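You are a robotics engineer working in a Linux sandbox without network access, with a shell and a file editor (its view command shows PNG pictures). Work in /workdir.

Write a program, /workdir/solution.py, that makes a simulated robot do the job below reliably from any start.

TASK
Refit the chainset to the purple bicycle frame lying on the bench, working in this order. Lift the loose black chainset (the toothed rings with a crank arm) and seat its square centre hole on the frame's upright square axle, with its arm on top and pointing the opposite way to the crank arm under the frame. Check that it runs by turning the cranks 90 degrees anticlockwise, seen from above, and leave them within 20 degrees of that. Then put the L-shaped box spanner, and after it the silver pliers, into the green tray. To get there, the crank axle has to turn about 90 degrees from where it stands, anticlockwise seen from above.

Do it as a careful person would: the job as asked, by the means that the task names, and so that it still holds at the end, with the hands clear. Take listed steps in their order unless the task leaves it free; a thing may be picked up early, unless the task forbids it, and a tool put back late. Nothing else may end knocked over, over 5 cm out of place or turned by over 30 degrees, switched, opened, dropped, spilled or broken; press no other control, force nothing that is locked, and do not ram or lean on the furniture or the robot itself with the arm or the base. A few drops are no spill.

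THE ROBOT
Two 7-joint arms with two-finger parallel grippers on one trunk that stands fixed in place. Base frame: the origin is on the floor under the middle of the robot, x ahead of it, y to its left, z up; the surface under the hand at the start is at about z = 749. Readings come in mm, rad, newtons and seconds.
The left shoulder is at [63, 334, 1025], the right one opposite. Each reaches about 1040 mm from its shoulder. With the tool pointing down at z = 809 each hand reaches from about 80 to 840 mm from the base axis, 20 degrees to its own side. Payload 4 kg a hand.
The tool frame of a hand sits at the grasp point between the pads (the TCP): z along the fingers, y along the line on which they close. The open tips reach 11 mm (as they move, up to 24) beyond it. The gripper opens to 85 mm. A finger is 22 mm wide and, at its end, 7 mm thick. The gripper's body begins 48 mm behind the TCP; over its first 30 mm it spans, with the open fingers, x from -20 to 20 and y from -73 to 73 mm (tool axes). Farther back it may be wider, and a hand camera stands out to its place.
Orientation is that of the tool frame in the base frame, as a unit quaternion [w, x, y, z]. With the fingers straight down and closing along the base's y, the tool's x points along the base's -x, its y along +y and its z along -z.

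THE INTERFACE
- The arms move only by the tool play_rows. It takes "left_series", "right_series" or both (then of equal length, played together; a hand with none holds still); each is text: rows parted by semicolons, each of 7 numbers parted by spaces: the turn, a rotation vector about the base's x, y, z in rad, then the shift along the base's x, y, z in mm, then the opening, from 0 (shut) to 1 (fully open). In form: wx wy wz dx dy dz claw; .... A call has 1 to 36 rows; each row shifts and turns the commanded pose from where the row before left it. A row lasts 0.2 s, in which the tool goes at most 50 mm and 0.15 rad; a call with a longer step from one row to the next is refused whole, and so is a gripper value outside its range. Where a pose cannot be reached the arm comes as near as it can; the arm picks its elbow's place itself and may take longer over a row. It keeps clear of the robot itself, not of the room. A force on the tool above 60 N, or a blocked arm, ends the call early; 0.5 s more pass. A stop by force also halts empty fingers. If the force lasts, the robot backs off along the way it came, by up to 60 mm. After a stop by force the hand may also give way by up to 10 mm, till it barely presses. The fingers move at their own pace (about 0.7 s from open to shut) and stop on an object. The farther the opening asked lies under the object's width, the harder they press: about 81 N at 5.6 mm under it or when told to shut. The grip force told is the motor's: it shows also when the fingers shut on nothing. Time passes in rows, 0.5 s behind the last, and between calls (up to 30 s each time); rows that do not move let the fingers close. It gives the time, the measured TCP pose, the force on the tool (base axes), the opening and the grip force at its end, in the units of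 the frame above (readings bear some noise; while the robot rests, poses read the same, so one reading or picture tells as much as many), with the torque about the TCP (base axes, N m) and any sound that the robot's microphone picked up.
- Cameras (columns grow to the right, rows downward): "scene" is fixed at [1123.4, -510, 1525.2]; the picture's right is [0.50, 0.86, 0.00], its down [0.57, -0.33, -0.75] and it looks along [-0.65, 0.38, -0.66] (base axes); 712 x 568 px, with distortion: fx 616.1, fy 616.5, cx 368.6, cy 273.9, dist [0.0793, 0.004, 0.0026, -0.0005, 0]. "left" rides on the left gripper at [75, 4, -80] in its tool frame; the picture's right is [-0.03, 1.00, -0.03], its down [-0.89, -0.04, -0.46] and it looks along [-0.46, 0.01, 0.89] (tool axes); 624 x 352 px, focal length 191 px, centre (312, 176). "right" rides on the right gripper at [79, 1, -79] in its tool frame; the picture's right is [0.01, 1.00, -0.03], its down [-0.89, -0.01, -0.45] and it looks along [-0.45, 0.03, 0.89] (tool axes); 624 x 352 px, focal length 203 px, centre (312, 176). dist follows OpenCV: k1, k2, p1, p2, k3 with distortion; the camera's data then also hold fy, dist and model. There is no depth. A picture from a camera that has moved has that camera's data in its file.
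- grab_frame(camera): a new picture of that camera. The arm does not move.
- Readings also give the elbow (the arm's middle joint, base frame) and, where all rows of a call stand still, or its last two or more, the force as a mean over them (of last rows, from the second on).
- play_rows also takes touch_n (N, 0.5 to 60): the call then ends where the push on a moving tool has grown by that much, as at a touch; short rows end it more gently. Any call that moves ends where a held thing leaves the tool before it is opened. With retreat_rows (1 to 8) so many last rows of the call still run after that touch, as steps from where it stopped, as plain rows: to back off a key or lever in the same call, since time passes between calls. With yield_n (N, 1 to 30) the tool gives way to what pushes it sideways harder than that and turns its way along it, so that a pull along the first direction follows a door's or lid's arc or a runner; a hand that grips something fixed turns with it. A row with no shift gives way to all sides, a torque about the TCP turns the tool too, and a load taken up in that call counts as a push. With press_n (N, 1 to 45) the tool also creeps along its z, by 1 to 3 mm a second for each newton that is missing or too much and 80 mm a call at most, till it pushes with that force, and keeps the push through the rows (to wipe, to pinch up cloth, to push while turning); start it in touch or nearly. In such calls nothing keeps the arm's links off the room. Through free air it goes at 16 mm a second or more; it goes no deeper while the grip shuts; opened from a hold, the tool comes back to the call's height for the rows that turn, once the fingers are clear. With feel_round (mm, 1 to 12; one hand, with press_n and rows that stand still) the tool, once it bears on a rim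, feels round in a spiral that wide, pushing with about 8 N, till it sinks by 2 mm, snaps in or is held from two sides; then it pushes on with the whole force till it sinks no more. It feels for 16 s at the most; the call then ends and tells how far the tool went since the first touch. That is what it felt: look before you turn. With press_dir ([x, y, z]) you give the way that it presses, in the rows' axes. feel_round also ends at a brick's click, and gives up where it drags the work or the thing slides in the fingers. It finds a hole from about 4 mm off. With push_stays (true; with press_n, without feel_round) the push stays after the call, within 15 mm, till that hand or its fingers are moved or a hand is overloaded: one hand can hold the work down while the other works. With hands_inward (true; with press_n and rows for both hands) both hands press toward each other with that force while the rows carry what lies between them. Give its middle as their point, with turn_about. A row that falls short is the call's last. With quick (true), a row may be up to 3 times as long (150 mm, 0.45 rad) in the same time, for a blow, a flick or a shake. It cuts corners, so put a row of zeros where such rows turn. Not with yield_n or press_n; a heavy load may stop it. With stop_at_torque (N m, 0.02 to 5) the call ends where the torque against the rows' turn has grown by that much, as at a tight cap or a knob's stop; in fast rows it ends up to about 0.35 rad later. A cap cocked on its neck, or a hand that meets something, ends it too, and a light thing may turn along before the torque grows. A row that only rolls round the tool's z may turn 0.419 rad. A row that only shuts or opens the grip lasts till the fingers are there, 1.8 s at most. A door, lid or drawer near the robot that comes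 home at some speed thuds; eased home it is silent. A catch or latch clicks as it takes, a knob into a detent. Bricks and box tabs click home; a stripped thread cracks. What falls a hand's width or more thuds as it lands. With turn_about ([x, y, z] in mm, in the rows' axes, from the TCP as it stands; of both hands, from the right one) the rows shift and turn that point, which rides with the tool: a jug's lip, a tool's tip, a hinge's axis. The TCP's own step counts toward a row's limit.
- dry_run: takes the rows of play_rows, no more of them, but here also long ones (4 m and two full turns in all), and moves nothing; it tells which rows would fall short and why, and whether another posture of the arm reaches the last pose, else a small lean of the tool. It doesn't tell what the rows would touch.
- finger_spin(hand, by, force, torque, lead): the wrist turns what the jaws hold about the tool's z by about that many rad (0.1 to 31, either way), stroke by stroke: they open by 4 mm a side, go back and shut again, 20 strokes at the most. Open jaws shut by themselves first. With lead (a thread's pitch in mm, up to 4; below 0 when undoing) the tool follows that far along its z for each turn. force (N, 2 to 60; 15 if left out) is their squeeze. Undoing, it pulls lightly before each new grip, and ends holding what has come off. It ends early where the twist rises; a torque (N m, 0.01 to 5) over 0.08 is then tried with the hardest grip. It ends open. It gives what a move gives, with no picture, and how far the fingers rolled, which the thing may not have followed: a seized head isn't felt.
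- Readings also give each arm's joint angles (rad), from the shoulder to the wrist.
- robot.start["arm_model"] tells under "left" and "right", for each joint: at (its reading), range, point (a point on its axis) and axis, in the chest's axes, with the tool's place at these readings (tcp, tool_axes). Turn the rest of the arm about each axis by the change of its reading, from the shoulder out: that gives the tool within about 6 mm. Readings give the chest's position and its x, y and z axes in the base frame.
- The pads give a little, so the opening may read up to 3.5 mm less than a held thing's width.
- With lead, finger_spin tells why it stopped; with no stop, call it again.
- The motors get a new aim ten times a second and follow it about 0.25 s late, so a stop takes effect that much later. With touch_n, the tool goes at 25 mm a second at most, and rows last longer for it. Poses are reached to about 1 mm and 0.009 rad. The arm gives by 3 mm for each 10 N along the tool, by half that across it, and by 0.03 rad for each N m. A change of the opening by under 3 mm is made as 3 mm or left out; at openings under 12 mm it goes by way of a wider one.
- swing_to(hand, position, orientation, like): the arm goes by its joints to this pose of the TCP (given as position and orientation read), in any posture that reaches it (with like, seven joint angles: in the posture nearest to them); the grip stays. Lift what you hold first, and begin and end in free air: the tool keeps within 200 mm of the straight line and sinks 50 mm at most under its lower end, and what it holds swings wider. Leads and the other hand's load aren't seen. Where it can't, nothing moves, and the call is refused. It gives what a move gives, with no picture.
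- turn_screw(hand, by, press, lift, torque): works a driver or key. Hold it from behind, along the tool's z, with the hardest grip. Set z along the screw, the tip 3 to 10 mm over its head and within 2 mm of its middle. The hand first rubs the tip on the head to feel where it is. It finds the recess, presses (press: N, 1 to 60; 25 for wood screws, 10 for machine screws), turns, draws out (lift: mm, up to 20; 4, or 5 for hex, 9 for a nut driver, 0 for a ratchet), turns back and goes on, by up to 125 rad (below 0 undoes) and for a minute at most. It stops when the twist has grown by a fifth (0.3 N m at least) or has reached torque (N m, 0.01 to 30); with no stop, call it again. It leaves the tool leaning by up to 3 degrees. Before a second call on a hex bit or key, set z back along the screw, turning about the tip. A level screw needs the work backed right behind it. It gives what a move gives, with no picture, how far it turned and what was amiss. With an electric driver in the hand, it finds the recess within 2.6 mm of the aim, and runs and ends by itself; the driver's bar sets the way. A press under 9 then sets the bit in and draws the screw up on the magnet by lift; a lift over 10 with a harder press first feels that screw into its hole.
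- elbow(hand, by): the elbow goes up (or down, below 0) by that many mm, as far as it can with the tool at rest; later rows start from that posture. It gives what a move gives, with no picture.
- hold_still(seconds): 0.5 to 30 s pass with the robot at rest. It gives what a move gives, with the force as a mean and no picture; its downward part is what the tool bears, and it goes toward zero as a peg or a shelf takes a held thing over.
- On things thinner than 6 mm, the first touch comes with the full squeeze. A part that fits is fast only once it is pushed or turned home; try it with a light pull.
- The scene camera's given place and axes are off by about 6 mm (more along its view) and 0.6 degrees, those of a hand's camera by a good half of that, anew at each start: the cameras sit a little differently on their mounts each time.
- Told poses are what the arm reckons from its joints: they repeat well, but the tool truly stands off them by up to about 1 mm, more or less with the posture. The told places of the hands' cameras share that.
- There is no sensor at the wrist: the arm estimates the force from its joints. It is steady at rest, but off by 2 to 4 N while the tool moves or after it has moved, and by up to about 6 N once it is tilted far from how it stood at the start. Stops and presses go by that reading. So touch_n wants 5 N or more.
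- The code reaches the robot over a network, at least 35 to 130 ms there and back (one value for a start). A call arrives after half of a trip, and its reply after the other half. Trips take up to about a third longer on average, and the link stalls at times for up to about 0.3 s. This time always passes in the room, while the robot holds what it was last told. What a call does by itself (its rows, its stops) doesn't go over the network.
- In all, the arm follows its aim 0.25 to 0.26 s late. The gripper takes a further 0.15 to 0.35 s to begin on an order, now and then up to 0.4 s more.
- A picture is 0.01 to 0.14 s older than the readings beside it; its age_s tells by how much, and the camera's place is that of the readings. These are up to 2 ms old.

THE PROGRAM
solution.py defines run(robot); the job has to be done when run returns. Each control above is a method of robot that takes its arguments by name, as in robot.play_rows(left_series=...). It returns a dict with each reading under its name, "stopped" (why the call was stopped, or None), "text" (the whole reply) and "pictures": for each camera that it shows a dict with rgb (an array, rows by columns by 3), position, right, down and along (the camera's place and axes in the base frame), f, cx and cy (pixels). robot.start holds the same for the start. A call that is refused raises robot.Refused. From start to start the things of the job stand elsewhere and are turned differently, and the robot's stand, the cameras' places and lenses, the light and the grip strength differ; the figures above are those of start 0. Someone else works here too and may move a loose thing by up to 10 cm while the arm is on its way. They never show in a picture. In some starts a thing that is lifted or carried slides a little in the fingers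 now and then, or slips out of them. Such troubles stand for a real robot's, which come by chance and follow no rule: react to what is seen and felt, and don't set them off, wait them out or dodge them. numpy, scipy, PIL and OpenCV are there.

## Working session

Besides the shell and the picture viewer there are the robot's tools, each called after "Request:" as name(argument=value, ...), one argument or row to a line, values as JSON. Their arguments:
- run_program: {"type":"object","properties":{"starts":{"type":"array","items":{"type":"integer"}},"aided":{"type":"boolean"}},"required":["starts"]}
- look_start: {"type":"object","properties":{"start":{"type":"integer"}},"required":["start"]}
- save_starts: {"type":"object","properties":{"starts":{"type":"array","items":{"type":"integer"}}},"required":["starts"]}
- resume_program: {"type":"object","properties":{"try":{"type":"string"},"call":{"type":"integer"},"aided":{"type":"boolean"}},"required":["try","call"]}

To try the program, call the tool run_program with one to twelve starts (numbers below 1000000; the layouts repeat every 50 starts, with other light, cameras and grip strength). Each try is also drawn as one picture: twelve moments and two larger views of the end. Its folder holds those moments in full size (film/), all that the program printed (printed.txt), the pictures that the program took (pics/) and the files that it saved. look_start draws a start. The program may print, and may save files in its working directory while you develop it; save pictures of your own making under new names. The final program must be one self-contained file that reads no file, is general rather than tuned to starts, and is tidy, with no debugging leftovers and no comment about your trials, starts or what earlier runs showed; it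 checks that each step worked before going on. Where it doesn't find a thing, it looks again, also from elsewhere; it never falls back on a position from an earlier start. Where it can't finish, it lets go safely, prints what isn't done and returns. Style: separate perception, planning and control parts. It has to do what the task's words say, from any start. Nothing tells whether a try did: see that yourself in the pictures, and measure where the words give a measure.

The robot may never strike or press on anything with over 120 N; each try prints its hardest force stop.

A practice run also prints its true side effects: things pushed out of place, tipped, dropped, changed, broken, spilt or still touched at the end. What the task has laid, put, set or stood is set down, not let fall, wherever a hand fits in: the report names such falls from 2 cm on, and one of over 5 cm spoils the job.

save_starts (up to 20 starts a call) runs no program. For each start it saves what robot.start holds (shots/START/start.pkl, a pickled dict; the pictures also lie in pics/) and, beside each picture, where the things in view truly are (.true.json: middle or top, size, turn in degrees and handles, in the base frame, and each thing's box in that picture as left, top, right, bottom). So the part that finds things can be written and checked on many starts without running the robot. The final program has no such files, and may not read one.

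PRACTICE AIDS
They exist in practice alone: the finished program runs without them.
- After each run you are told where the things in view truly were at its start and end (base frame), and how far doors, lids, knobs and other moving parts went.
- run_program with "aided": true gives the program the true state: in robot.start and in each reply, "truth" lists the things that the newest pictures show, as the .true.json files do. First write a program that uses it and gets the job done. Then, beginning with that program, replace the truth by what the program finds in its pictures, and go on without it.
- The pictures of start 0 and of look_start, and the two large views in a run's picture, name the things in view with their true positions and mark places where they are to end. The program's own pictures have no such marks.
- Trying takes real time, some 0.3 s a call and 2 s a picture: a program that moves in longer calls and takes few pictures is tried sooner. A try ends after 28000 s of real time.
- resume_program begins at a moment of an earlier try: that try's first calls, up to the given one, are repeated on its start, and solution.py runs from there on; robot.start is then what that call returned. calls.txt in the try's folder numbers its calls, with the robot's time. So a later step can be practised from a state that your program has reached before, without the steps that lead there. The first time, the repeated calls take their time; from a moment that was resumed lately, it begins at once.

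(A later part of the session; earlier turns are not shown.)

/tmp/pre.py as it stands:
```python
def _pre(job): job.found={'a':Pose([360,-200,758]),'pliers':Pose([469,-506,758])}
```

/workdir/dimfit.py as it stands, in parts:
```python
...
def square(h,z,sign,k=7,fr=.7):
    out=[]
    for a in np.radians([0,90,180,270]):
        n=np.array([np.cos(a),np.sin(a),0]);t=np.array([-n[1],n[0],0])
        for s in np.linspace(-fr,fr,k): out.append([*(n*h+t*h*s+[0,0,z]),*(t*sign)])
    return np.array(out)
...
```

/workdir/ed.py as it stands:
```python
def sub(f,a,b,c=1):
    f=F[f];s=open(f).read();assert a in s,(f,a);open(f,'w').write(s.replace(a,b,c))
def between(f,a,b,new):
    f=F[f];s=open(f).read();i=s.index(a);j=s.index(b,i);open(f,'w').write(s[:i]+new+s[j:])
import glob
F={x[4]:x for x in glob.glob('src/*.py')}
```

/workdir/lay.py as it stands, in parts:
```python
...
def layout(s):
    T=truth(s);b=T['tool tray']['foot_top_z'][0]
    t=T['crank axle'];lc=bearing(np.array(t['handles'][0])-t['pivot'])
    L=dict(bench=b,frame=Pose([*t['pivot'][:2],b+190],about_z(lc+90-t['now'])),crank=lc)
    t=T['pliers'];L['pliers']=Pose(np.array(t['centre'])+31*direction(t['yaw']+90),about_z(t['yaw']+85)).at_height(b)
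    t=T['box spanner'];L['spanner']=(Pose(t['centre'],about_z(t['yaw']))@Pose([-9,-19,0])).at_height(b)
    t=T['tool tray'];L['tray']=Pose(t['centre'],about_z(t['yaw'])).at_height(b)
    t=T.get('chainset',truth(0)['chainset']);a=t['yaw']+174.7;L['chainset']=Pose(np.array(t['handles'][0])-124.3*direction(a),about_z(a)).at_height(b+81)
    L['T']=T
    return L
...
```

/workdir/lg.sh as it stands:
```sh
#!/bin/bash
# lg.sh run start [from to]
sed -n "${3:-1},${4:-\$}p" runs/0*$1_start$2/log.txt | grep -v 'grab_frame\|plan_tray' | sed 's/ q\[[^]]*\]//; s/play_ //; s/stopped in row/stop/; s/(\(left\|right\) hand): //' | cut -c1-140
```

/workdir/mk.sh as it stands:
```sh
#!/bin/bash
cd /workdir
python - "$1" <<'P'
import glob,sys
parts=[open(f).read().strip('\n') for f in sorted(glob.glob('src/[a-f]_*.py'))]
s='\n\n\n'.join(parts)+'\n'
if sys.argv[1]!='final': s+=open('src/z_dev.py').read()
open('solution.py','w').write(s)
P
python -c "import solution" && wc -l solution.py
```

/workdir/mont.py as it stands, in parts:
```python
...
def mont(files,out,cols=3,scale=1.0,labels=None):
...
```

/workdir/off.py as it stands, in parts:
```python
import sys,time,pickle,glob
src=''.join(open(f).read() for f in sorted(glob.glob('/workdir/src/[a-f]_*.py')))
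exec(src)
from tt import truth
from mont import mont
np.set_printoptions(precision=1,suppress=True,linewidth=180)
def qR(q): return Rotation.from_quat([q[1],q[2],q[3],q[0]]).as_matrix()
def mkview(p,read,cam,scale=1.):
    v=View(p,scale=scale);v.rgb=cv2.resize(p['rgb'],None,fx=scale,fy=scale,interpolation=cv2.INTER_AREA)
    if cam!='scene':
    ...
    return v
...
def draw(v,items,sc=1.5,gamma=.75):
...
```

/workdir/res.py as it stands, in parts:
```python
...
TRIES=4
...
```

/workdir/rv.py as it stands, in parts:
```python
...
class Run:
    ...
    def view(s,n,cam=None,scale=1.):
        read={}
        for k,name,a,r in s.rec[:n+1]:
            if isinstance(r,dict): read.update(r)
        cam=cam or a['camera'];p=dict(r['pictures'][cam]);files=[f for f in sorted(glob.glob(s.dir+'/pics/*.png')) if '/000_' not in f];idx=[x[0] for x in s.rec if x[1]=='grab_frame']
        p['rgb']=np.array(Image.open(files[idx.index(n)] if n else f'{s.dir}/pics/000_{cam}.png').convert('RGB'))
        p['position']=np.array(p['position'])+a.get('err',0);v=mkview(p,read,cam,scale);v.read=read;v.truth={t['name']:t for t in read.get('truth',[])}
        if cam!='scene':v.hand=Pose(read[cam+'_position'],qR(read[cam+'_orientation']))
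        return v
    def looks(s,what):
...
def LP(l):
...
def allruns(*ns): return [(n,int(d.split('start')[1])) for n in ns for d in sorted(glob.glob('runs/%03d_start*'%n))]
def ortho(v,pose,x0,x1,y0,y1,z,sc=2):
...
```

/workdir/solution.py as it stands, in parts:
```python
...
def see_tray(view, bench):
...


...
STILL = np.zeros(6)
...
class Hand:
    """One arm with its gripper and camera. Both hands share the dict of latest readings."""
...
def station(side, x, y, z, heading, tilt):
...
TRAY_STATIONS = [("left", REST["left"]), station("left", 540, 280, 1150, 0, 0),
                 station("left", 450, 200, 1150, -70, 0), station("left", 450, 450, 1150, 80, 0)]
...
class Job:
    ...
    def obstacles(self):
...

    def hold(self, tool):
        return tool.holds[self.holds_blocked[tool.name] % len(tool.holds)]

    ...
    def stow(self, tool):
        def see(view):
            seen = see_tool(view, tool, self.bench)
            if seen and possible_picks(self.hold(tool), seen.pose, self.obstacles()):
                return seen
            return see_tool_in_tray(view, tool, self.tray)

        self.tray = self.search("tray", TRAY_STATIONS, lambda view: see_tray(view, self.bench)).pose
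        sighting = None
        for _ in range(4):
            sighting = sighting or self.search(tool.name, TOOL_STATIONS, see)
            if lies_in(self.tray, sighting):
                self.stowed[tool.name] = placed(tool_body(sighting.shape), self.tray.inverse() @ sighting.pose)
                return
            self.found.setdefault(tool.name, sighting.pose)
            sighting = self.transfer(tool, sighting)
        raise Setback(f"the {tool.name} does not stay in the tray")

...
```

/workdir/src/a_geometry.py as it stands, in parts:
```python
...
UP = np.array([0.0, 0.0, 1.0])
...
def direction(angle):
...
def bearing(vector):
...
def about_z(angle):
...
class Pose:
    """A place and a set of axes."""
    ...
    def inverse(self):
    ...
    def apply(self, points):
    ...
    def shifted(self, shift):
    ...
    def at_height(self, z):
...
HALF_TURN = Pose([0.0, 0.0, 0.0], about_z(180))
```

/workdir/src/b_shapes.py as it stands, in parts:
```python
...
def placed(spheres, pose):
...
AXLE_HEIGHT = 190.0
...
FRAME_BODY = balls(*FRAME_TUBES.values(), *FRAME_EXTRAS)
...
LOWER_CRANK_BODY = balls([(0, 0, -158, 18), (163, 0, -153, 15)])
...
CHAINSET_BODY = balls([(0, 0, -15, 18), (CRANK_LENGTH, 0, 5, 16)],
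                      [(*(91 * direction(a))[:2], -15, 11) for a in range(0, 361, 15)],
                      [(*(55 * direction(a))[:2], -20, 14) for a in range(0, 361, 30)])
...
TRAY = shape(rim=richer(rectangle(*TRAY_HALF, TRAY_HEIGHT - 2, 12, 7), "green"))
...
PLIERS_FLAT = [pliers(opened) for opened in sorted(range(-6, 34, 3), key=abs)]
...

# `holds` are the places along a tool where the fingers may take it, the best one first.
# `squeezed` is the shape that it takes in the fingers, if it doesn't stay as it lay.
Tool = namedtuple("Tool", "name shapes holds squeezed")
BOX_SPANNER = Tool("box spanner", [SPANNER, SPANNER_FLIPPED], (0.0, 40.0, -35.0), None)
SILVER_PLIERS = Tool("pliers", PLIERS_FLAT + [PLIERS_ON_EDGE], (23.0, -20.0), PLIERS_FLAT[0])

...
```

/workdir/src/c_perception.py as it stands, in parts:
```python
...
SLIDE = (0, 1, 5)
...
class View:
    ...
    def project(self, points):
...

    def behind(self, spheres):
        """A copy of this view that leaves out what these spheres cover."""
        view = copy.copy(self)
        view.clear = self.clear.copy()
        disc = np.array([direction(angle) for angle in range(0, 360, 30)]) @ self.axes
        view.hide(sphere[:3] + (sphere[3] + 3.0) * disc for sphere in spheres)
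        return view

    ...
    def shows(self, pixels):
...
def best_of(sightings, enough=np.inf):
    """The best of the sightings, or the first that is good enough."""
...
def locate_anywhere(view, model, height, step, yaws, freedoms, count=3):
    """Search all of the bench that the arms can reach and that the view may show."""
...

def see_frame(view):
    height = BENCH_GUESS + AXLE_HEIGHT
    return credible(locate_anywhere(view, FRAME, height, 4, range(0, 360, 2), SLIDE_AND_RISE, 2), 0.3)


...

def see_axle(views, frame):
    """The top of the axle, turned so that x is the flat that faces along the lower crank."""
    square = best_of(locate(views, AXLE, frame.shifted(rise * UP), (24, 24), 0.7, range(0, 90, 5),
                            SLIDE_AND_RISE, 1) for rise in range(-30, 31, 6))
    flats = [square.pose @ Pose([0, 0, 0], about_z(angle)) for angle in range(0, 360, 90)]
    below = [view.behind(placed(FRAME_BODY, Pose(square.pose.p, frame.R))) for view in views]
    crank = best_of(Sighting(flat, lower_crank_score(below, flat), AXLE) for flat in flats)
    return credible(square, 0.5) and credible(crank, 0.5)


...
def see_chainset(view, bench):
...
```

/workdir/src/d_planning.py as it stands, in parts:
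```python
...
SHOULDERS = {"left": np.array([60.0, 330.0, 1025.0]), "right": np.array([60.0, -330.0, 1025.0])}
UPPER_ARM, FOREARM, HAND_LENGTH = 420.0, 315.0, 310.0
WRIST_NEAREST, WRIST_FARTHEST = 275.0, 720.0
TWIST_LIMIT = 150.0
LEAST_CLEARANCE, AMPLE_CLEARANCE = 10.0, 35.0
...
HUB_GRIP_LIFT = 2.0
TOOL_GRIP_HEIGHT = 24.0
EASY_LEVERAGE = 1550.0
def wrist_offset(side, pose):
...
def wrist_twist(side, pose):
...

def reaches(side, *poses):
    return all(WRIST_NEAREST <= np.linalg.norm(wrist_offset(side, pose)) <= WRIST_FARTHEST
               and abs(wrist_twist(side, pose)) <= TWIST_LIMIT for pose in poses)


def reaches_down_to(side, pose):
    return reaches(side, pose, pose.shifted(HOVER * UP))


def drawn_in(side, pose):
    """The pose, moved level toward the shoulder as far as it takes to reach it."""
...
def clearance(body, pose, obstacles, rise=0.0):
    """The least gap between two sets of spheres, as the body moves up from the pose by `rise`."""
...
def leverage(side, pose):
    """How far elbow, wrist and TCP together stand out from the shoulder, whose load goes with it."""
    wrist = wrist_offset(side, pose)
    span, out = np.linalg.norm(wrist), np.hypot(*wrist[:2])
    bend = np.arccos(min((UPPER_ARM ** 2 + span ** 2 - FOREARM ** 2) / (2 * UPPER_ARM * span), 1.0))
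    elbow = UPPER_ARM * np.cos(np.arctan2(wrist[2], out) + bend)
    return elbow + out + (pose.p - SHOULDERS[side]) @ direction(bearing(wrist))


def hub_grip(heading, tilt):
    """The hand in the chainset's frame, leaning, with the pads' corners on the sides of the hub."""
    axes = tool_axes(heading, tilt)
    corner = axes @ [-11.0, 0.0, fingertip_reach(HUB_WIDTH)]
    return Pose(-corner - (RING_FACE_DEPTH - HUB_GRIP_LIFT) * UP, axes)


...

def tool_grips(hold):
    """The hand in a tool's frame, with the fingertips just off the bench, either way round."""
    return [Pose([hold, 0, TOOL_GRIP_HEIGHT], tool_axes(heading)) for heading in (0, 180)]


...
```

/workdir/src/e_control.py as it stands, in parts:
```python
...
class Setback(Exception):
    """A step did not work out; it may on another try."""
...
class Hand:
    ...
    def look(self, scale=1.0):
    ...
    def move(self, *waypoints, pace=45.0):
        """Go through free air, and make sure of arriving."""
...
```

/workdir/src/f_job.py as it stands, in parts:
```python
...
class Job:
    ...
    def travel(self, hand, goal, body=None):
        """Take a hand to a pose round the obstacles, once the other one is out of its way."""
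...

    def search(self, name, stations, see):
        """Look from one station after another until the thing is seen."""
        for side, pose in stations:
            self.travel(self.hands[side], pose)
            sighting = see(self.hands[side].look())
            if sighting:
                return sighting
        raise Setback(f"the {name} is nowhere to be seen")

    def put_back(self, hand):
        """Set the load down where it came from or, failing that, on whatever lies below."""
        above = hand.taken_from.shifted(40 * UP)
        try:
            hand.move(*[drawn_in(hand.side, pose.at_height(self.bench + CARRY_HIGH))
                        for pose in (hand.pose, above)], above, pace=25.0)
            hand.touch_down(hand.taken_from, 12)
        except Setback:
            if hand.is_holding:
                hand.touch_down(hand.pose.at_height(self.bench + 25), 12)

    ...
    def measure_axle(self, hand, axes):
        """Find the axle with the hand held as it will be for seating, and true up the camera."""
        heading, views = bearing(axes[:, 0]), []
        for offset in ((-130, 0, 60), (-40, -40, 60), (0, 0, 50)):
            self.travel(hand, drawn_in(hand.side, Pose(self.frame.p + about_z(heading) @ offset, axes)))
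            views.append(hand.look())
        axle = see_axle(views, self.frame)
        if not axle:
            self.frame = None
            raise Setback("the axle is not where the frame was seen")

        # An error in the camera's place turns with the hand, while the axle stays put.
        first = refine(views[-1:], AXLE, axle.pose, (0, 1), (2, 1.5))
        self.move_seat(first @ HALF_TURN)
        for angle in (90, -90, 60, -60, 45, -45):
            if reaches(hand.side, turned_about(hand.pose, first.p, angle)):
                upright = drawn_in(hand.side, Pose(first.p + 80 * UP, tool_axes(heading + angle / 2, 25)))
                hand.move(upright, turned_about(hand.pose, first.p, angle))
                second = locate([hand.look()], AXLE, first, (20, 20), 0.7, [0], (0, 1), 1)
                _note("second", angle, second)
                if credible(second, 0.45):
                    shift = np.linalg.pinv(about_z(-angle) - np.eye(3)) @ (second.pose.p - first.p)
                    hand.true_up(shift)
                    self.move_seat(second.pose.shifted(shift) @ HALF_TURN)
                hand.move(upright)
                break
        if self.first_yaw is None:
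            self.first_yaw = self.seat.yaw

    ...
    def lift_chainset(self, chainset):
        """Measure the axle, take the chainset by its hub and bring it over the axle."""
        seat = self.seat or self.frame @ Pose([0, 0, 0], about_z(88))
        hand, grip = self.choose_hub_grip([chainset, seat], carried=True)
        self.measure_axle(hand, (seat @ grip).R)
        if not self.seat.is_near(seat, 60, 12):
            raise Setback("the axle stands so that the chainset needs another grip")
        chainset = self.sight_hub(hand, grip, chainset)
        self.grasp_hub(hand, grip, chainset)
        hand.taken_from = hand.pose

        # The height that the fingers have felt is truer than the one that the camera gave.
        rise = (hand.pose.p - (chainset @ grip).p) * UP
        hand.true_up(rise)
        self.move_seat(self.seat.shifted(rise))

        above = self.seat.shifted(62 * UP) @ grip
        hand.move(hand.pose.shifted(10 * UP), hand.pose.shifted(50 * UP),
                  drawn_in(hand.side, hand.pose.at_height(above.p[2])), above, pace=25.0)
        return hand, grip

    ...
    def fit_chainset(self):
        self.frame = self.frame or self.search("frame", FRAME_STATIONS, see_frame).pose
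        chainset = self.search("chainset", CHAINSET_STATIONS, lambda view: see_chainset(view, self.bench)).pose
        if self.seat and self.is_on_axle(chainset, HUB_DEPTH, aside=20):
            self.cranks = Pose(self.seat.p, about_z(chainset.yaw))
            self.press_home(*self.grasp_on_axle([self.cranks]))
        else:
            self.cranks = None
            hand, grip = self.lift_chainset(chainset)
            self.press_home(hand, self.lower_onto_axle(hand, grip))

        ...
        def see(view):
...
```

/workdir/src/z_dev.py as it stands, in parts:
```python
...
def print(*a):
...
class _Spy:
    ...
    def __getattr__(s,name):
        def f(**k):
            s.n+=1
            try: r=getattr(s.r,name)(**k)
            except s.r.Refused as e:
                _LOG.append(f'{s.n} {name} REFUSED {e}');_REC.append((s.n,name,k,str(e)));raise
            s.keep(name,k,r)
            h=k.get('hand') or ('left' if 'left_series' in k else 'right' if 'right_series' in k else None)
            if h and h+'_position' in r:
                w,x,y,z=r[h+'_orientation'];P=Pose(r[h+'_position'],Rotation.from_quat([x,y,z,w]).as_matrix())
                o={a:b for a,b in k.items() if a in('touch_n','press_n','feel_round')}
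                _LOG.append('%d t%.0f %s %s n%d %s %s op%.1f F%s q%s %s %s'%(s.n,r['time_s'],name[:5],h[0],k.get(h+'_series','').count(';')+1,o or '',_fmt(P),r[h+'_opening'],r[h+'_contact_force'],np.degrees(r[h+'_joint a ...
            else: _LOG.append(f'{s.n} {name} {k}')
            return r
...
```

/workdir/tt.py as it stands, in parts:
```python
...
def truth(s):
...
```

```bash
cd /workdir && cat > /tmp/e.py <<'E'
from ed import *
between('f','    def search(self','    def put_back','''    def search(self, name, stations, see, enough=0.0):
        """Look from one station after another until the thing is seen well enough."""
        def look_from(side, pose):
            self.travel(self.hands[side], pose)
            return see(self.hands[side].look())

        sighting = best_of(filter(None, itertools.starmap(look_from, stations)), enough)
        if not sighting:
            raise Setback(f"the {name} is nowhere to be seen")
        return sighting

''')
sub('f','lambda view: see_chainset(view, self.bench)).pose','lambda view: see_chainset(view, self.bench), 0.75).pose')
between('d','def reaches(side','def reaches_down_to','''def elbow_offset(side, pose):
    """About where the elbow is, from the shoulder, if it stands as high as it can."""
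    wrist = wrist_offset(side, pose)
    span = np.linalg.norm(wrist)
    spread = np.arccos(min((UPPER_ARM ** 2 + span ** 2 - FOREARM ** 2) / (2 * UPPER_ARM * span), 1.0))
    pitch = np.arcsin(wrist[2] / span) + spread
    return UPPER_ARM * (np.cos(pitch) * direction(bearing(wrist)) + np.sin(pitch) * UP)


def wrist_bend(side, pose):
    forearm = wrist_offset(side, pose) - elbow_offset(side, pose)
    return np.degrees(np.arccos(np.clip(forearm @ pose.R[:, 2] / FOREARM, -1.0, 1.0)))


def reaches(side, *poses):
    return all(WRIST_NEAREST <= np.linalg.norm(wrist_offset(side, pose)) <= WRIST_FARTHEST
               and abs(wrist_twist(side, pose)) <= TWIST_LIMIT and wrist_bend(side, pose) <= BEND_LIMIT
               for pose in poses)


''')
sub('d','TWIST_LIMIT = 150.0','TWIST_LIMIT, BEND_LIMIT = 150.0, 115.0')
between('d','''    wrist = wrist_offset(side, pose)
    span, out =''','def hub_grip','''    wrist = wrist_offset(side, pose)
    return (elbow_offset(side, pose) + wrist + pose.p - SHOULDERS[side]) @ direction(bearing(wrist))


''')
sub('d','def tool_grips(hold)','''def plan_sidestep(chainset, obstacles):
    """The shortest level step after which nothing is in the way above the chainset."""
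    steps = [length * direction(way) for length in range(0, 121, 20) for way in range(0, 360, 30)]
    return max(steps, key=lambda step: min(clearance(CHAINSET_BODY, chainset.shifted(step), obstacles, AXLE_HEIGHT),
                                           LEAST_CLEARANCE))


def tool_grips(hold)''')
sub('f','''        hand.move(hand.pose.shifted(10 * UP), hand.pose.shifted(50 * UP),
                  drawn_in(hand.side, hand.pose.at_height(above.p[2])), above, pace=25.0)''','''        lifted = hand.pose.shifted(40 * UP)
        clear = lifted.shifted(plan_sidestep(chainset.shifted(40 * UP), placed(FRAME_BODY, self.frame)))
        hand.move(hand.pose.shifted(10 * UP), lifted, clear,
                  drawn_in(hand.side, clear.at_height(max(above.p[2], clear.p[2]))), above, pace=25.0)''')
sub('f','''        for offset in ((-130, 0, 60), (-40, -40, 60), (0, 0, 50)):
            self.travel(hand, drawn_in(hand.side, Pose(self.frame.p + about_z(heading) @ offset, axes)))
            views.append(hand.look())
''','''        for pose in axle_viewpoints(hand.side, Pose(self.frame.p, axes)):
            self.travel(hand, pose)
            views.append(hand.look())
''')
sub('d','def hub_grip(','''def axle_viewpoints(side, on_axle):
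    """Three places from which a hand, turned as given, sees the axle: behind, beside and above it."""
    def viewpoint(*offset):
        return drawn_in(side, on_axle.shifted(about_z(on_axle.yaw) @ offset))

    back = next((back for back in (130, 100, 70) if reaches(side, viewpoint(-back, 0, 100))), 40)
    return [viewpoint(-back, 0, 60), viewpoint(-40, -40, 60), viewpoint(0, 0, 50)]


def hub_grip(''')
E
python3 /tmp/e.py; python3 res.py 18 35 CTSP
```

```text
1547 solution.py
```

Request:
resume_program(
  try="018_start35",
  call=29,
)

```text
start 35: the program ran to its end; ended at 278 s after 103 calls; force stops 0; side effects: crank bolt tipped; crank bolt was pushed out of place; wire end was pushed out of place; picture: runs/022_start35/film.png
truly, at the start (base frame, mm): crank axle middle [649.0, 168.0, 817.0], turned to 4.5 degrees (shut 0.0, open 360.0); box spanner middle [345.0, -150.0, 762.0], turned -87.0 degrees; tool tray middle [462.0, 270.0, 770.0], turned -158.0 degrees; pliers middle [436.0, -433.0, 755.0], turned -41.0 degrees; chainset middle [599.0, -30.0, 823.0], turned -87.0 degrees; duct tape middle [605.0, -105.0, 774.0], turned -82.0 degrees; crank bolt middle [465.0, 103.0, 761.0], turned -88.0 degrees
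truly, at the end (base frame, mm): crank axle middle [681.0, 223.0, 817.0], turned to 97.1 degrees (shut 0.0, open 360.0); box spanner middle [397.0, 264.0, 766.0], turned 16.0 degrees; tool tray middle [461.0, 272.0, 770.0], turned -158.0 degrees; pliers middle [451.0, 294.0, 759.0], turned 112.0 degrees; derailleur cage middle [384.0, 682.0, 875.0], turned to -0.0 degrees (shut 0.0, open 70.0); swing arm middle [623.0, 454.0, 853.0], turned to -0.0 degrees (shut 0.0, open 4.0); pedal middle [566.0, -593.0, 761.0], turned 18.0 degrees; pedal platform middle [583.0, -646.0, 761.0], turned to 0.0 degrees (shut 0.0, open 360.0); spare pedal middle [392.0, -613.0, 761.0], turned -38.0 degrees; spare pedal platform middle [358.0, -657.0, 761.0], turned to 0.0 degrees (shut 0.0, open 360.0); grease brush middle [680.0, -556.0, 756.0], turned -99.0 degrees; chainset middle [603.0, 204.0, 934.0], turned 14.0 degrees; bicycle chain middle [678.0, 657.0, 754.0], turned -83.0 degrees; rack bolt middle [490.0, -778.0, 758.0], turned -81.0 degrees; rack bolt middle [533.0, -777.0, 758.0], turned -69.0 degrees
truly, parts that move: crank axle turns from 0 (shut) to 360 (open) degrees: 4.5 at the start, -21.8 to 97.1 on the way, 97.1 at the end; swing arm turns from 0 (shut) to 4 (open) degrees: -0 at the start, -0 to -0 on the way, -0 at the end; pedal platform turns from 0 (shut) to 360 (open) degrees: 0 at the start, 0 to 0 on the way, 0 at the end; tenth length of chain turns from -100 (shut) to 100 (open) degrees: -0 at the start, -0 to -0 on the way, -0 at the end; pliers handle turns from -6 (shut) to 32 (open) degrees: -0 at the start, -6 to -0 on the way, -6 at the end; spare pedal platform turns from 0 (shut) to 360 (open) degrees: 0 at the start, 0 to 0 on the way, 0 at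 the end; seventh length of chain turns from -100 (shut) to 100 (open) degrees: 0 at the start, 0 to 0 on the way, 0 at the end; eighth length of chain turns from -100 (shut) to 100 (open) degrees: 0 at the start, 0 to 0 on the way, 0 at the end
Setback: the axle stands so that the chainset needs another grip
Done C True
Done T True
Done S True
Done P True
```

```bash
cd /workdir && ./lg.sh 22 35 | awk '/Done T/{f=1} f' | grep -v " n2 \| n1 " | cut -c1-100; cat > /tmp/a.py <<'E'
from rv import *
r=Run(22,35);ims=[]
for k,name,a,x in r.rec:
    if name=='grab_frame':
        v=r.view(k);P=Pose([465,103,750])
        if v.shows(v.project(P.p[None]))[0]:
            o=ortho(v,P,-120,120,-120,120,10,1);cv2.putText(o,str(k),(5,15),0,.5,(0,0,255));ims.append(o)
mont(ims[-14:],'v/a.png',7,1)
E
python3 /tmp/a.py
```

```text
PRINT Done T True
63 t196 l n13  (500.1 559.9 1150.1 y-0.2 t0.5) op85.2 F[-0.8, -1.0, -0.4]  
    see_tray -> (426.3 264.3 750.0 y22.3 t0.0) s=0.76  0.2s
    see_tool -> (323.1 -126.4 750.0 y-87.9 t0.0) s=0.77  1.0s
66 t204 r n21  (322.4 -126.4 834.2 y92.1 t0.2) op85.2 F[0.6, 0.5, 0.7]  
    see_tool_closely -> (355.1 -215.2 750.0 y-87.1 t0.0) s=0.79  0.2s
68 t206 r n6  (354.7 -215.3 833.6 y92.6 t0.2) op85.2 F[0.3, 0.9, 1.1]  
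    see_tool_closely -> (355.7 -212.1 750.0 y-87.1 t0.0) s=0.75  0.2s
72 t213 r n30 {'touch_n': 6} (356.3 -212.5 772.4 y92.8 t0.2) op40.4 F[-0.3, 0.6, 0.8] stop 16 the fo
75 t220 r n21  (380.3 218.7 866.8 y-170.0 t0.3) op19.2 F[-1.2, 0.5, -2.1]  
    see_tray_closely -> (429.2 257.9 750.0 y24.7 t0.0) s=0.51  0.1s
77 t222 r n3  (385.0 210.2 832.3 y-167.3 t0.2) op19.2 F[-0.9, 0.6, -2.3]  
78 t224 r n32 {'touch_n': 8} (385.5 210.8 799.9 y-167.3 t0.3) op18.0 F[1.6, 1.0, -0.6] stop 10 the f
79 t226 r n25 {'touch_n': 12} (387.0 211.6 798.7 y-167.4 t0.7) op18.0 F[0.5, 1.1, -1.1] stop 5 the f
81 t229 r n4  (387.4 212.0 888.9 y-167.4 t0.8) op34.4 F[-0.7, 0.4, 1.0]  
    see_tool_closely -> (408.0 227.7 753.0 y7.0 t0.0) s=0.96  0.1s
PRINT Done S True
    see_tray -> (425.5 264.3 750.0 y22.4 t0.0) s=0.74  0.2s
85 t238 r n32  (498.0 -561.5 1149.7 y-0.1 t0.3) op85.2 F[-0.2, 0.1, 0.4]  
    see_tool -> (454.2 -404.3 750.0 y42.4 t0.0) s=0.93  1.5s
87 t244 r n15  (471.2 -388.0 833.6 y42.5 t0.3) op85.2 F[-0.1, 0.6, 1.1]  
    see_tool_closely -> (454.7 -407.5 750.0 y43.7 t0.0) s=0.94  0.1s
91 t251 r n30 {'touch_n': 6} (471.9 -390.7 768.3 y44.0 t0.3) op61.2 F[0.0, 0.6, 0.9] stop 18 the for
94 t259 r n29  (391.7 284.2 865.0 y-157.7 t0.4) op33.2 F[-0.8, -0.5, -2.2]  
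    see_tray_closely -> (430.3 252.3 750.0 y21.6 t0.0) s=0.65  0.1s
96 t261 r n3  (398.4 271.9 832.2 y-158.5 t0.3) op33.2 F[-1.4, 0.4, -1.0]  
97 t264 r n32 {'touch_n': 8} (398.4 271.3 796.4 y-158.4 t0.1) op33.2 F[-0.5, 1.1, -1.4] stop 12 the 
98 t265 r n24 {'touch_n': 12} (397.7 272.2 795.7 y-158.4 t0.1) op33.2 F[-0.3, 0.3, -1.5] stop 5 the 
100 t268 r n4  (397.4 271.6 885.6 y-158.4 t0.2) op49.6 F[0.4, -0.3, -0.2]  
    see_tool_closely -> (420.3 277.7 753.0 y-160.6 t0.0) s=0.95  0.4s
PRINT Done P True
103 t278 r n34  (501.2 -560.4 1150.0 y0.1 t0.3) op85.2 F[-1.2, 1.0, 1.1]  
```

View /workdir/v/a.png

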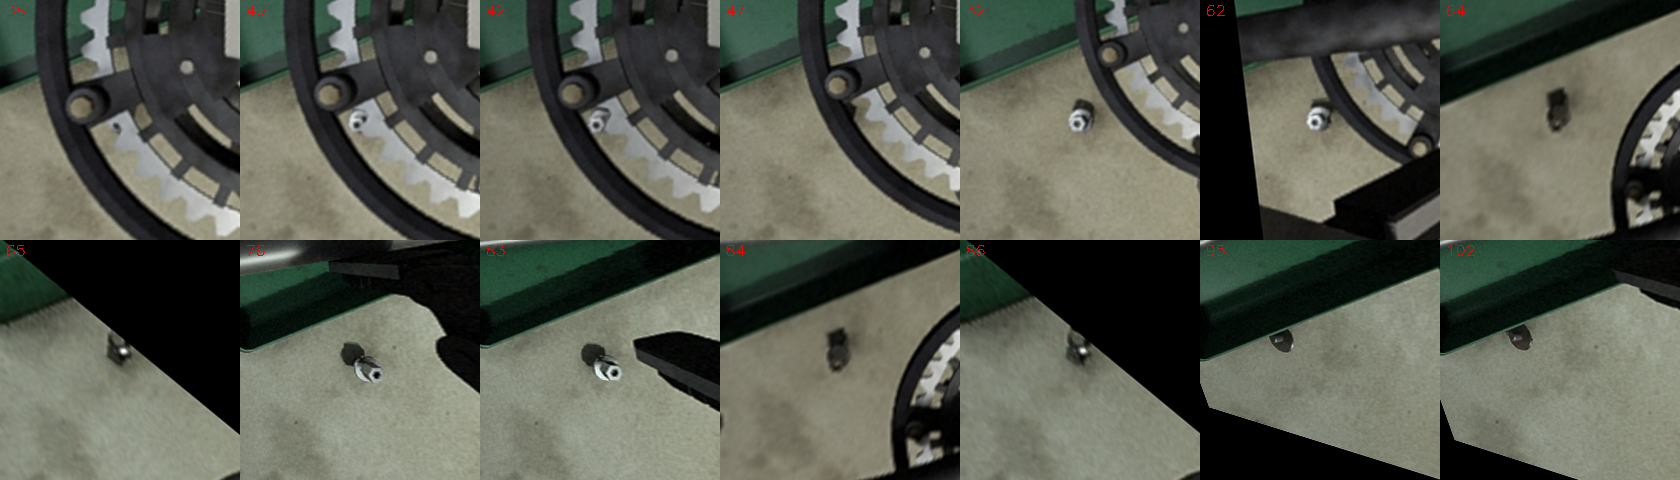

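```bash
cd /workdir && grep "^\(75\|79\|85\|94\|98\|103\) " runs/022_start35/log.txt | cut -c1-170; cat > /tmp/a.py <<'E'
from rv import *
r=Run(22,35);ims=[]
print(r.rec[64][2],r.rec[65][2]);print(r.rec[97][3]['stopped'])
n,l=r.looks('see_tray')[0]
ims.append(draw(r.view(n),[(TRAY,LP(l))],1.2))
ims.append(draw(r.view(102),[],1.2))
for f in sorted(glob.glob(r.dir+'/film/*'))[-2:]: print(f);ims.append(cv2.imread(f))
mont(ims,'v/a.png',2,1)
E
python3 /tmp/a.py
```

```text
75 t220 play_ r n21  (380.3 218.7 866.8 y-170.0 t0.3) op19.2 F[-1.2, 0.5, -2.1] q[43, 60, -45, 54, 39, 78, 111]  
79 t226 play_ r n25 {'touch_n': 12} (387.0 211.6 798.7 y-167.4 t0.7) op18.0 F[0.5, 1.1, -1.1] q[42, 64, -43, 60, 42, 69, 111] stopped in row 5 (right hand): the force on 
85 t238 play_ r n32  (498.0 -561.5 1149.7 y-0.1 t0.3) op85.2 F[-0.2, 0.1, 0.4] q[-30, 26, -3, 53, 1, 100, 27]  
94 t259 play_ r n29  (391.7 284.2 865.0 y-157.7 t0.4) op33.2 F[-0.8, -0.5, -2.2] q[54, 71, -45, 26, 42, 91, 130]  
98 t265 play_ r n24 {'touch_n': 12} (397.7 272.2 795.7 y-158.4 t0.1) op33.2 F[-0.3, 0.3, -1.5] q[50, 72, -44, 37, 42, 80, 127] stopped in row 5 (right hand): the force on
103 t278 play_ r n34  (501.2 -560.4 1150.0 y0.1 t0.3) op85.2 F[-1.2, 1.0, 1.1] q[-30, 27, -5, 52, 2, 101, 26]  
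{'camera': 'left', 'err': [-2.8534330413145406, -2.7162565983183997, -10.536288705298835]} {'camera': 'right', 'err': [0.0, 0.0, 0.0]}
stopped in row 12 (right hand): the force on the tool changed by as much as was asked; the commanded pose now lies on the row's line, as far along as the tool got
runs/022_start35/film/10_259s.png
runs/022_start35/film/11_278s.png
```

View /workdir/v/a.png

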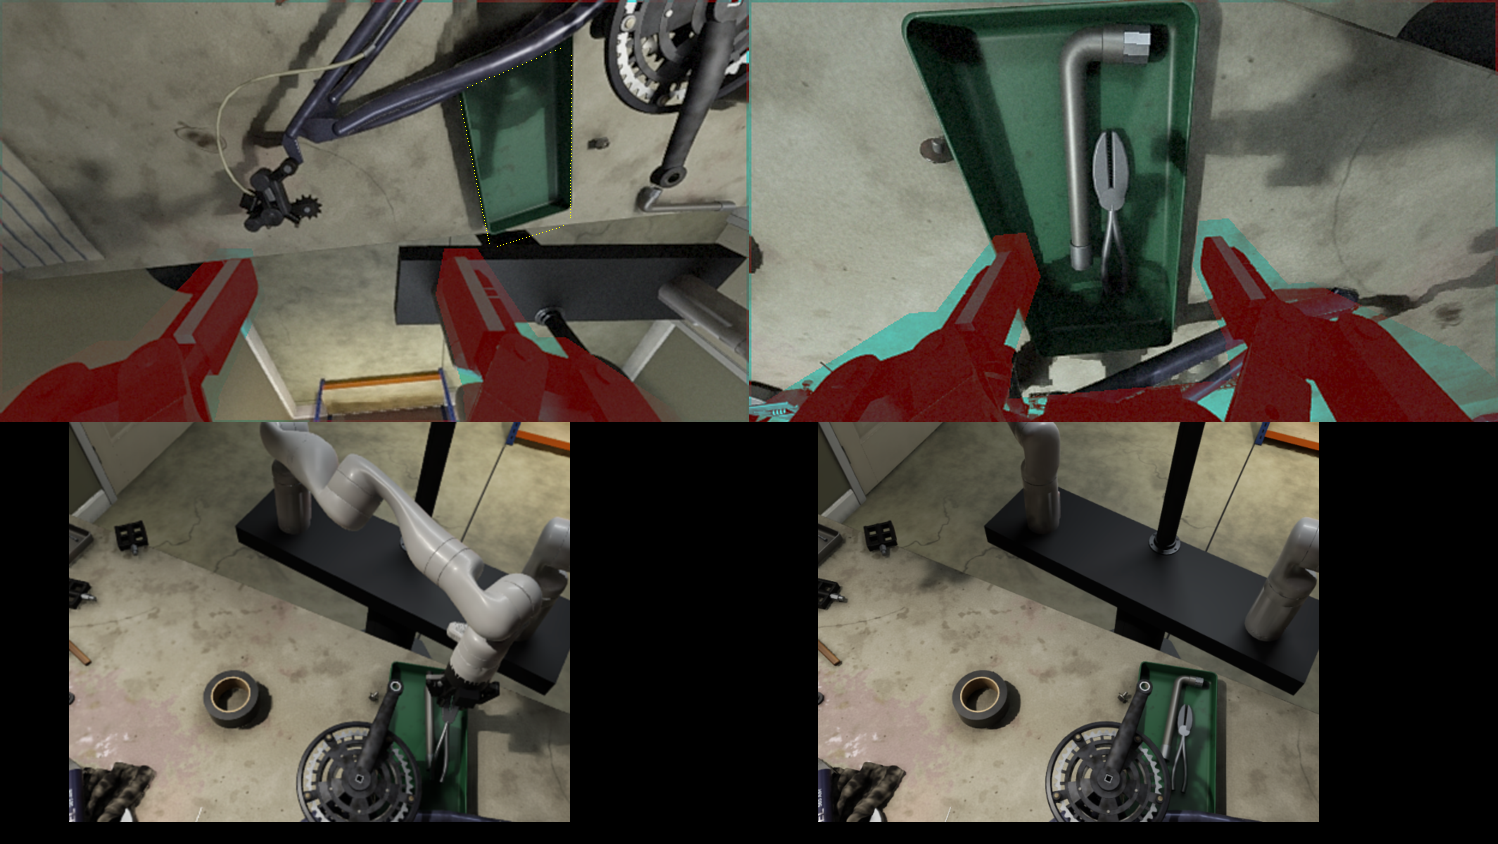

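```bash
cd /workdir && cat > /tmp/e.py <<'E'
from ed import *
sub('b','(23.0, -20.0), PLIERS_FLAT[0]','(-20.0, 3.0, -42.0), PLIERS_FLAT[0]')
sub('b','(0.0, 40.0, -35.0)','(0.0, 30.0, -25.0)')
sub('b','where the fingers may take it, the best one first.','where the fingers may take it; it balances at the first.')
sub('d','TOOL_GRIP_HEIGHT = 24.0','TOOL_GRIP_HEIGHT = 25.4')
sub('c','def behind(self, spheres):','def behind(self, spheres, margin):')
sub('c','(sphere[3] + 3.0)','(sphere[3] + margin)')
sub('c','Pose(square.pose.p, frame.R))) for view','Pose(square.pose.p, frame.R)), 3) for view')
E
python3 /tmp/e.py; cat > /tmp/a.py <<'E'
from rv import *
from multiprocessing import Pool
def obst(r):
    fr=LP(r.looks('see_frame')[-1][1]) if r.looks('see_frame') else Pose([0,0,0],about_z(5.7));ax=LP(r.looks('see_axle')[-1][1]);c=ax@Pose([0,0,0],about_z(272))
    return np.vstack([placed(FRAME_BODY,Pose(ax.p,fr.R)),placed(CHAINSET_BODY,c),placed(LOWER_CRANK_BODY,c@HALF_TURN)])
def f(a):
    n,st=a;r=Run(n,st);t=truth(st%50)['tool tray'];T=Pose(t['centre'],about_z(t['yaw']))
    if not r.looks('see_tray'):return
    c,l=r.looks('see_tray')[0];v=r.view(c);z=t['foot_top_z'][0];o=[]
    for w in (v,v.behind(obst(r),8),v.behind(obst(r),16)):
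        s=locate_anywhere(w,TRAY,z,3,range(0,180,2),SLIDE,1);e=T.inverse().apply(s.pose.p);o.append('%4.0f %3.0f %.2f'%(e[0],e[1],s.score))
    return st,o,draw(w,[(TRAY,s.pose)],.8)
O=[o for o in Pool(8).map(f,allruns(13,15,16,18,22)) if o];ims=[]
for st,o,im in O:
    if any(abs(float(x.split()[0]))>7 or abs(float(x.split()[1]))>9 or float(x.split()[2])<.66 for x in o):print(st,' | '.join(o));cv2.putText(im,str(st),(5,25),0,1,(0,0,255),2);ims.append(im)
mont(ims[-12:],'v/a.png',3,1)
# where the pliers balance
for n,st in allruns(19):
    r=Run(n,st);o=[]
    for k,name,a,x in r.rec:
        if isinstance(x,dict) and a.get('right_series','').count(';')>15 and 'touch_n' not in a and 10<x['right_opening']<40:
            o.append((round(x['right_opening']),round(float(qR(x['right_orientation'])[:,1]@x['right_torque']),2)))
    print(o[:8])
E
python3 /tmp/a.py
```

```text
13  -28  -1 0.93 |  -28  -1 0.93 |  -28  -1 0.93
21   -4 -10 0.69 |   -4 -10 0.69 |   -4 -10 0.69
23    5  10 0.96 |    5  10 0.96 |    5  10 0.96
25  -10   1 0.75 |  -10   1 0.82 |  -10   2 0.85
30    1  -5 0.77 |    2  -5 0.92 |   -8  -5 0.96
36   -1  13 0.95 |   -1  13 0.95 |   -1  13 0.95
39    9  -1 0.81 |   10  -1 0.92 |   10  -1 0.92
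35   35  -8 0.76 |   -6  -8 0.95 |   -6  -8 0.96
[(33, 0.03), (33, 0.35), (20, 0.34), (32, -0.03), (17, 0.16), (33, 0.26), (20, 0.17), (32, 0.22)]
[(17, -0.04), (32, 0.29)]
[(33, 0.02), (17, -0.02), (32, -0.14), (33, -0.05), (33, 0.06), (17, -0.32), (33, -0.36), (17, -0.32)]
[(33, -0.19), (32, -0.15), (17, 0.12), (33, -0.16), (32, -0.02), (17, 0.09), (33, -0.19), (17, -0.03)]
```

View /workdir/v/a.png

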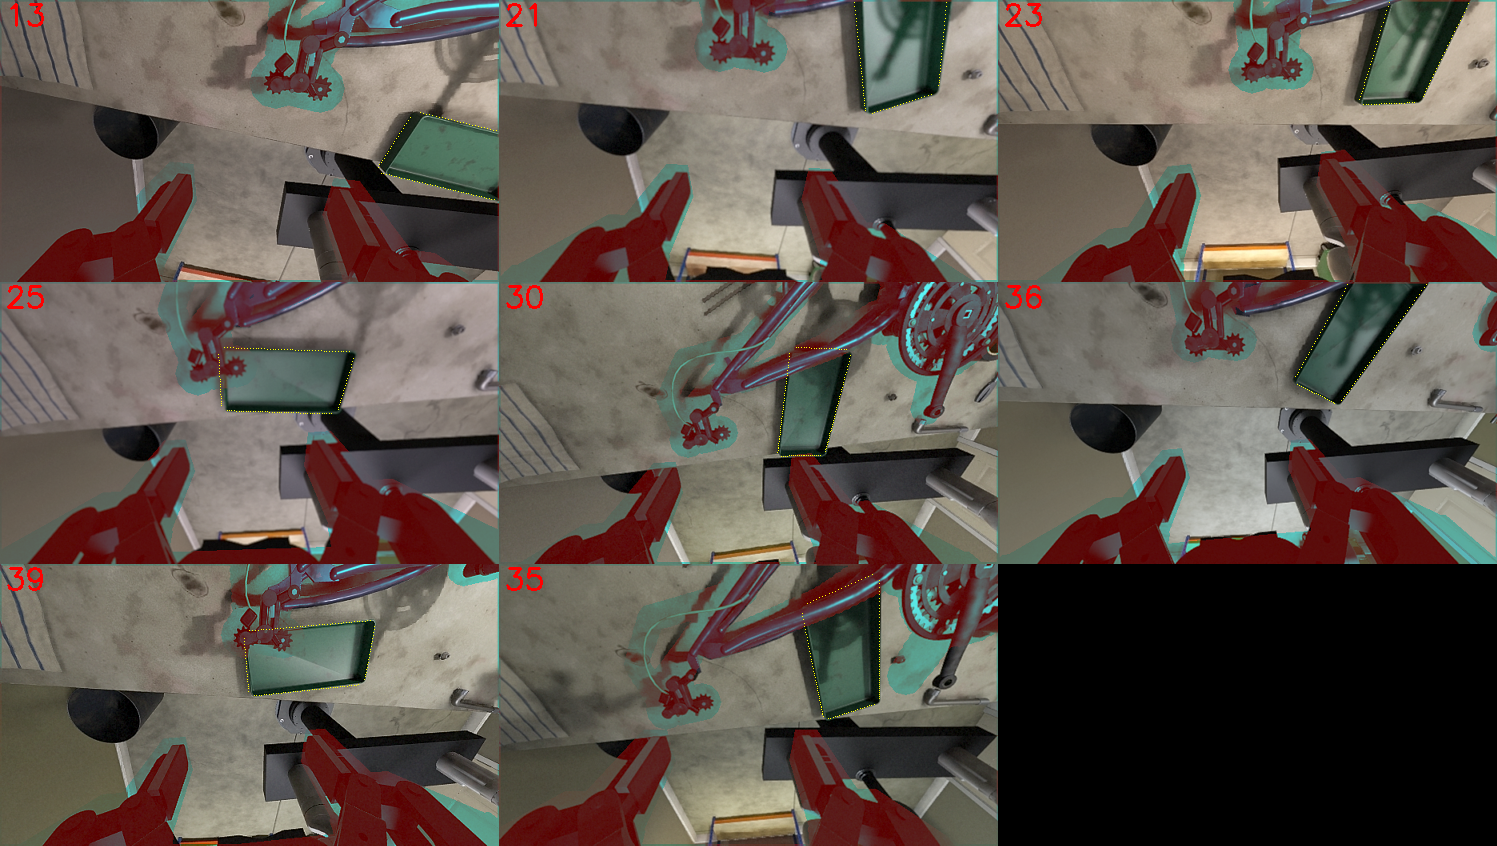

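```bash
cd /workdir && cat > /tmp/e.py <<'E'
from ed import *
sub('f','''        self.tray = self.search("tray", TRAY_STATIONS, lambda view: see_tray(view, self.bench)).pose
''','''        self.find_tray()
''')
sub('f','''    def hold(self, tool):''','''    def find_tray(self):
        """Find the tray, and measure its place from nearly straight above."""
        def see(view):
            return see_tray(view.behind(self.obstacles(), 8), self.bench)

        x, y, _ = (self.tray or self.search("tray", TRAY_STATIONS, see).pose).p
        above = station("left", np.clip(x, 420, 540), np.clip(y + 60, 0, 560), 1130, 0, 0)
        self.tray = self.search("tray", [above, *TRAY_STATIONS], see).pose

    def hold(self, tool):''')
E
python3 /tmp/e.py; grep -h "the held thing" runs/019*/log.txt runs/020*/log.txt | grep -v PRINT | sed -E 's/.* n([0-9]+) (.).*in row ([0-9]+).*/\3\/\1\2/' | sort -n | tr '\n' ' '
cat > drop.py <<'E'

# ---- practice harness: let go mid-carry once for each kind of carry
import random as _rd
_play=Hand.play;_grasp=Hand.grasp;_S={'armed':None,'count':Counter()}
def _g(s,expected,gap,widths,lift):
    _grasp(s,expected,gap,widths,lift)
    kind='C' if widths[0]>30 else ('S' if not any('Done: putting the box' in l for l in _LOG) else 'P'+s.side)
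    _S['count'][kind]+=1
    _S['armed']=kind if _S['count'][kind]==1 and kind[0] in _KINDS else None
def _p(s,steps,**o):
    if _S['armed'] and len(steps)>8:
        kind,_S['armed']=_S['armed'],None
        r=_rd.Random(repr(_REC[0][3]['left_position'])+kind+repr(_REC[0][3]['pictures']['scene']['position'])).randint(4,len(steps)-3)
        op=(s.opening+10)/85
        rows=[" ".join(f"{v:.5f}" for v in (*st,0 if i<r else op)) for i,st in enumerate(list(steps[:r+4])+[STILL])][:36]
        s.readings.update(s.robot.play_rows(**{s.side+'_series':'; '.join(rows)}))
        _play(s,[STILL]*2)
        return f'FORCED {kind} row {r}/{len(steps)}'
    return _play(s,steps,**o)
Hand.grasp=_g;Hand.play=_p
TRIES=6
E
./mk.sh; cat drop.py >> solution.py; echo "_KINDS='SP'" >> solution.py
```

```text
4/21  4/21  4/22  5/21  5/21  5/22  5/22  5/22  5/23  5/24  5/25  6/21  6/21  6/22  6/24  7/21  7/22  8/22  1556 solution.py
```

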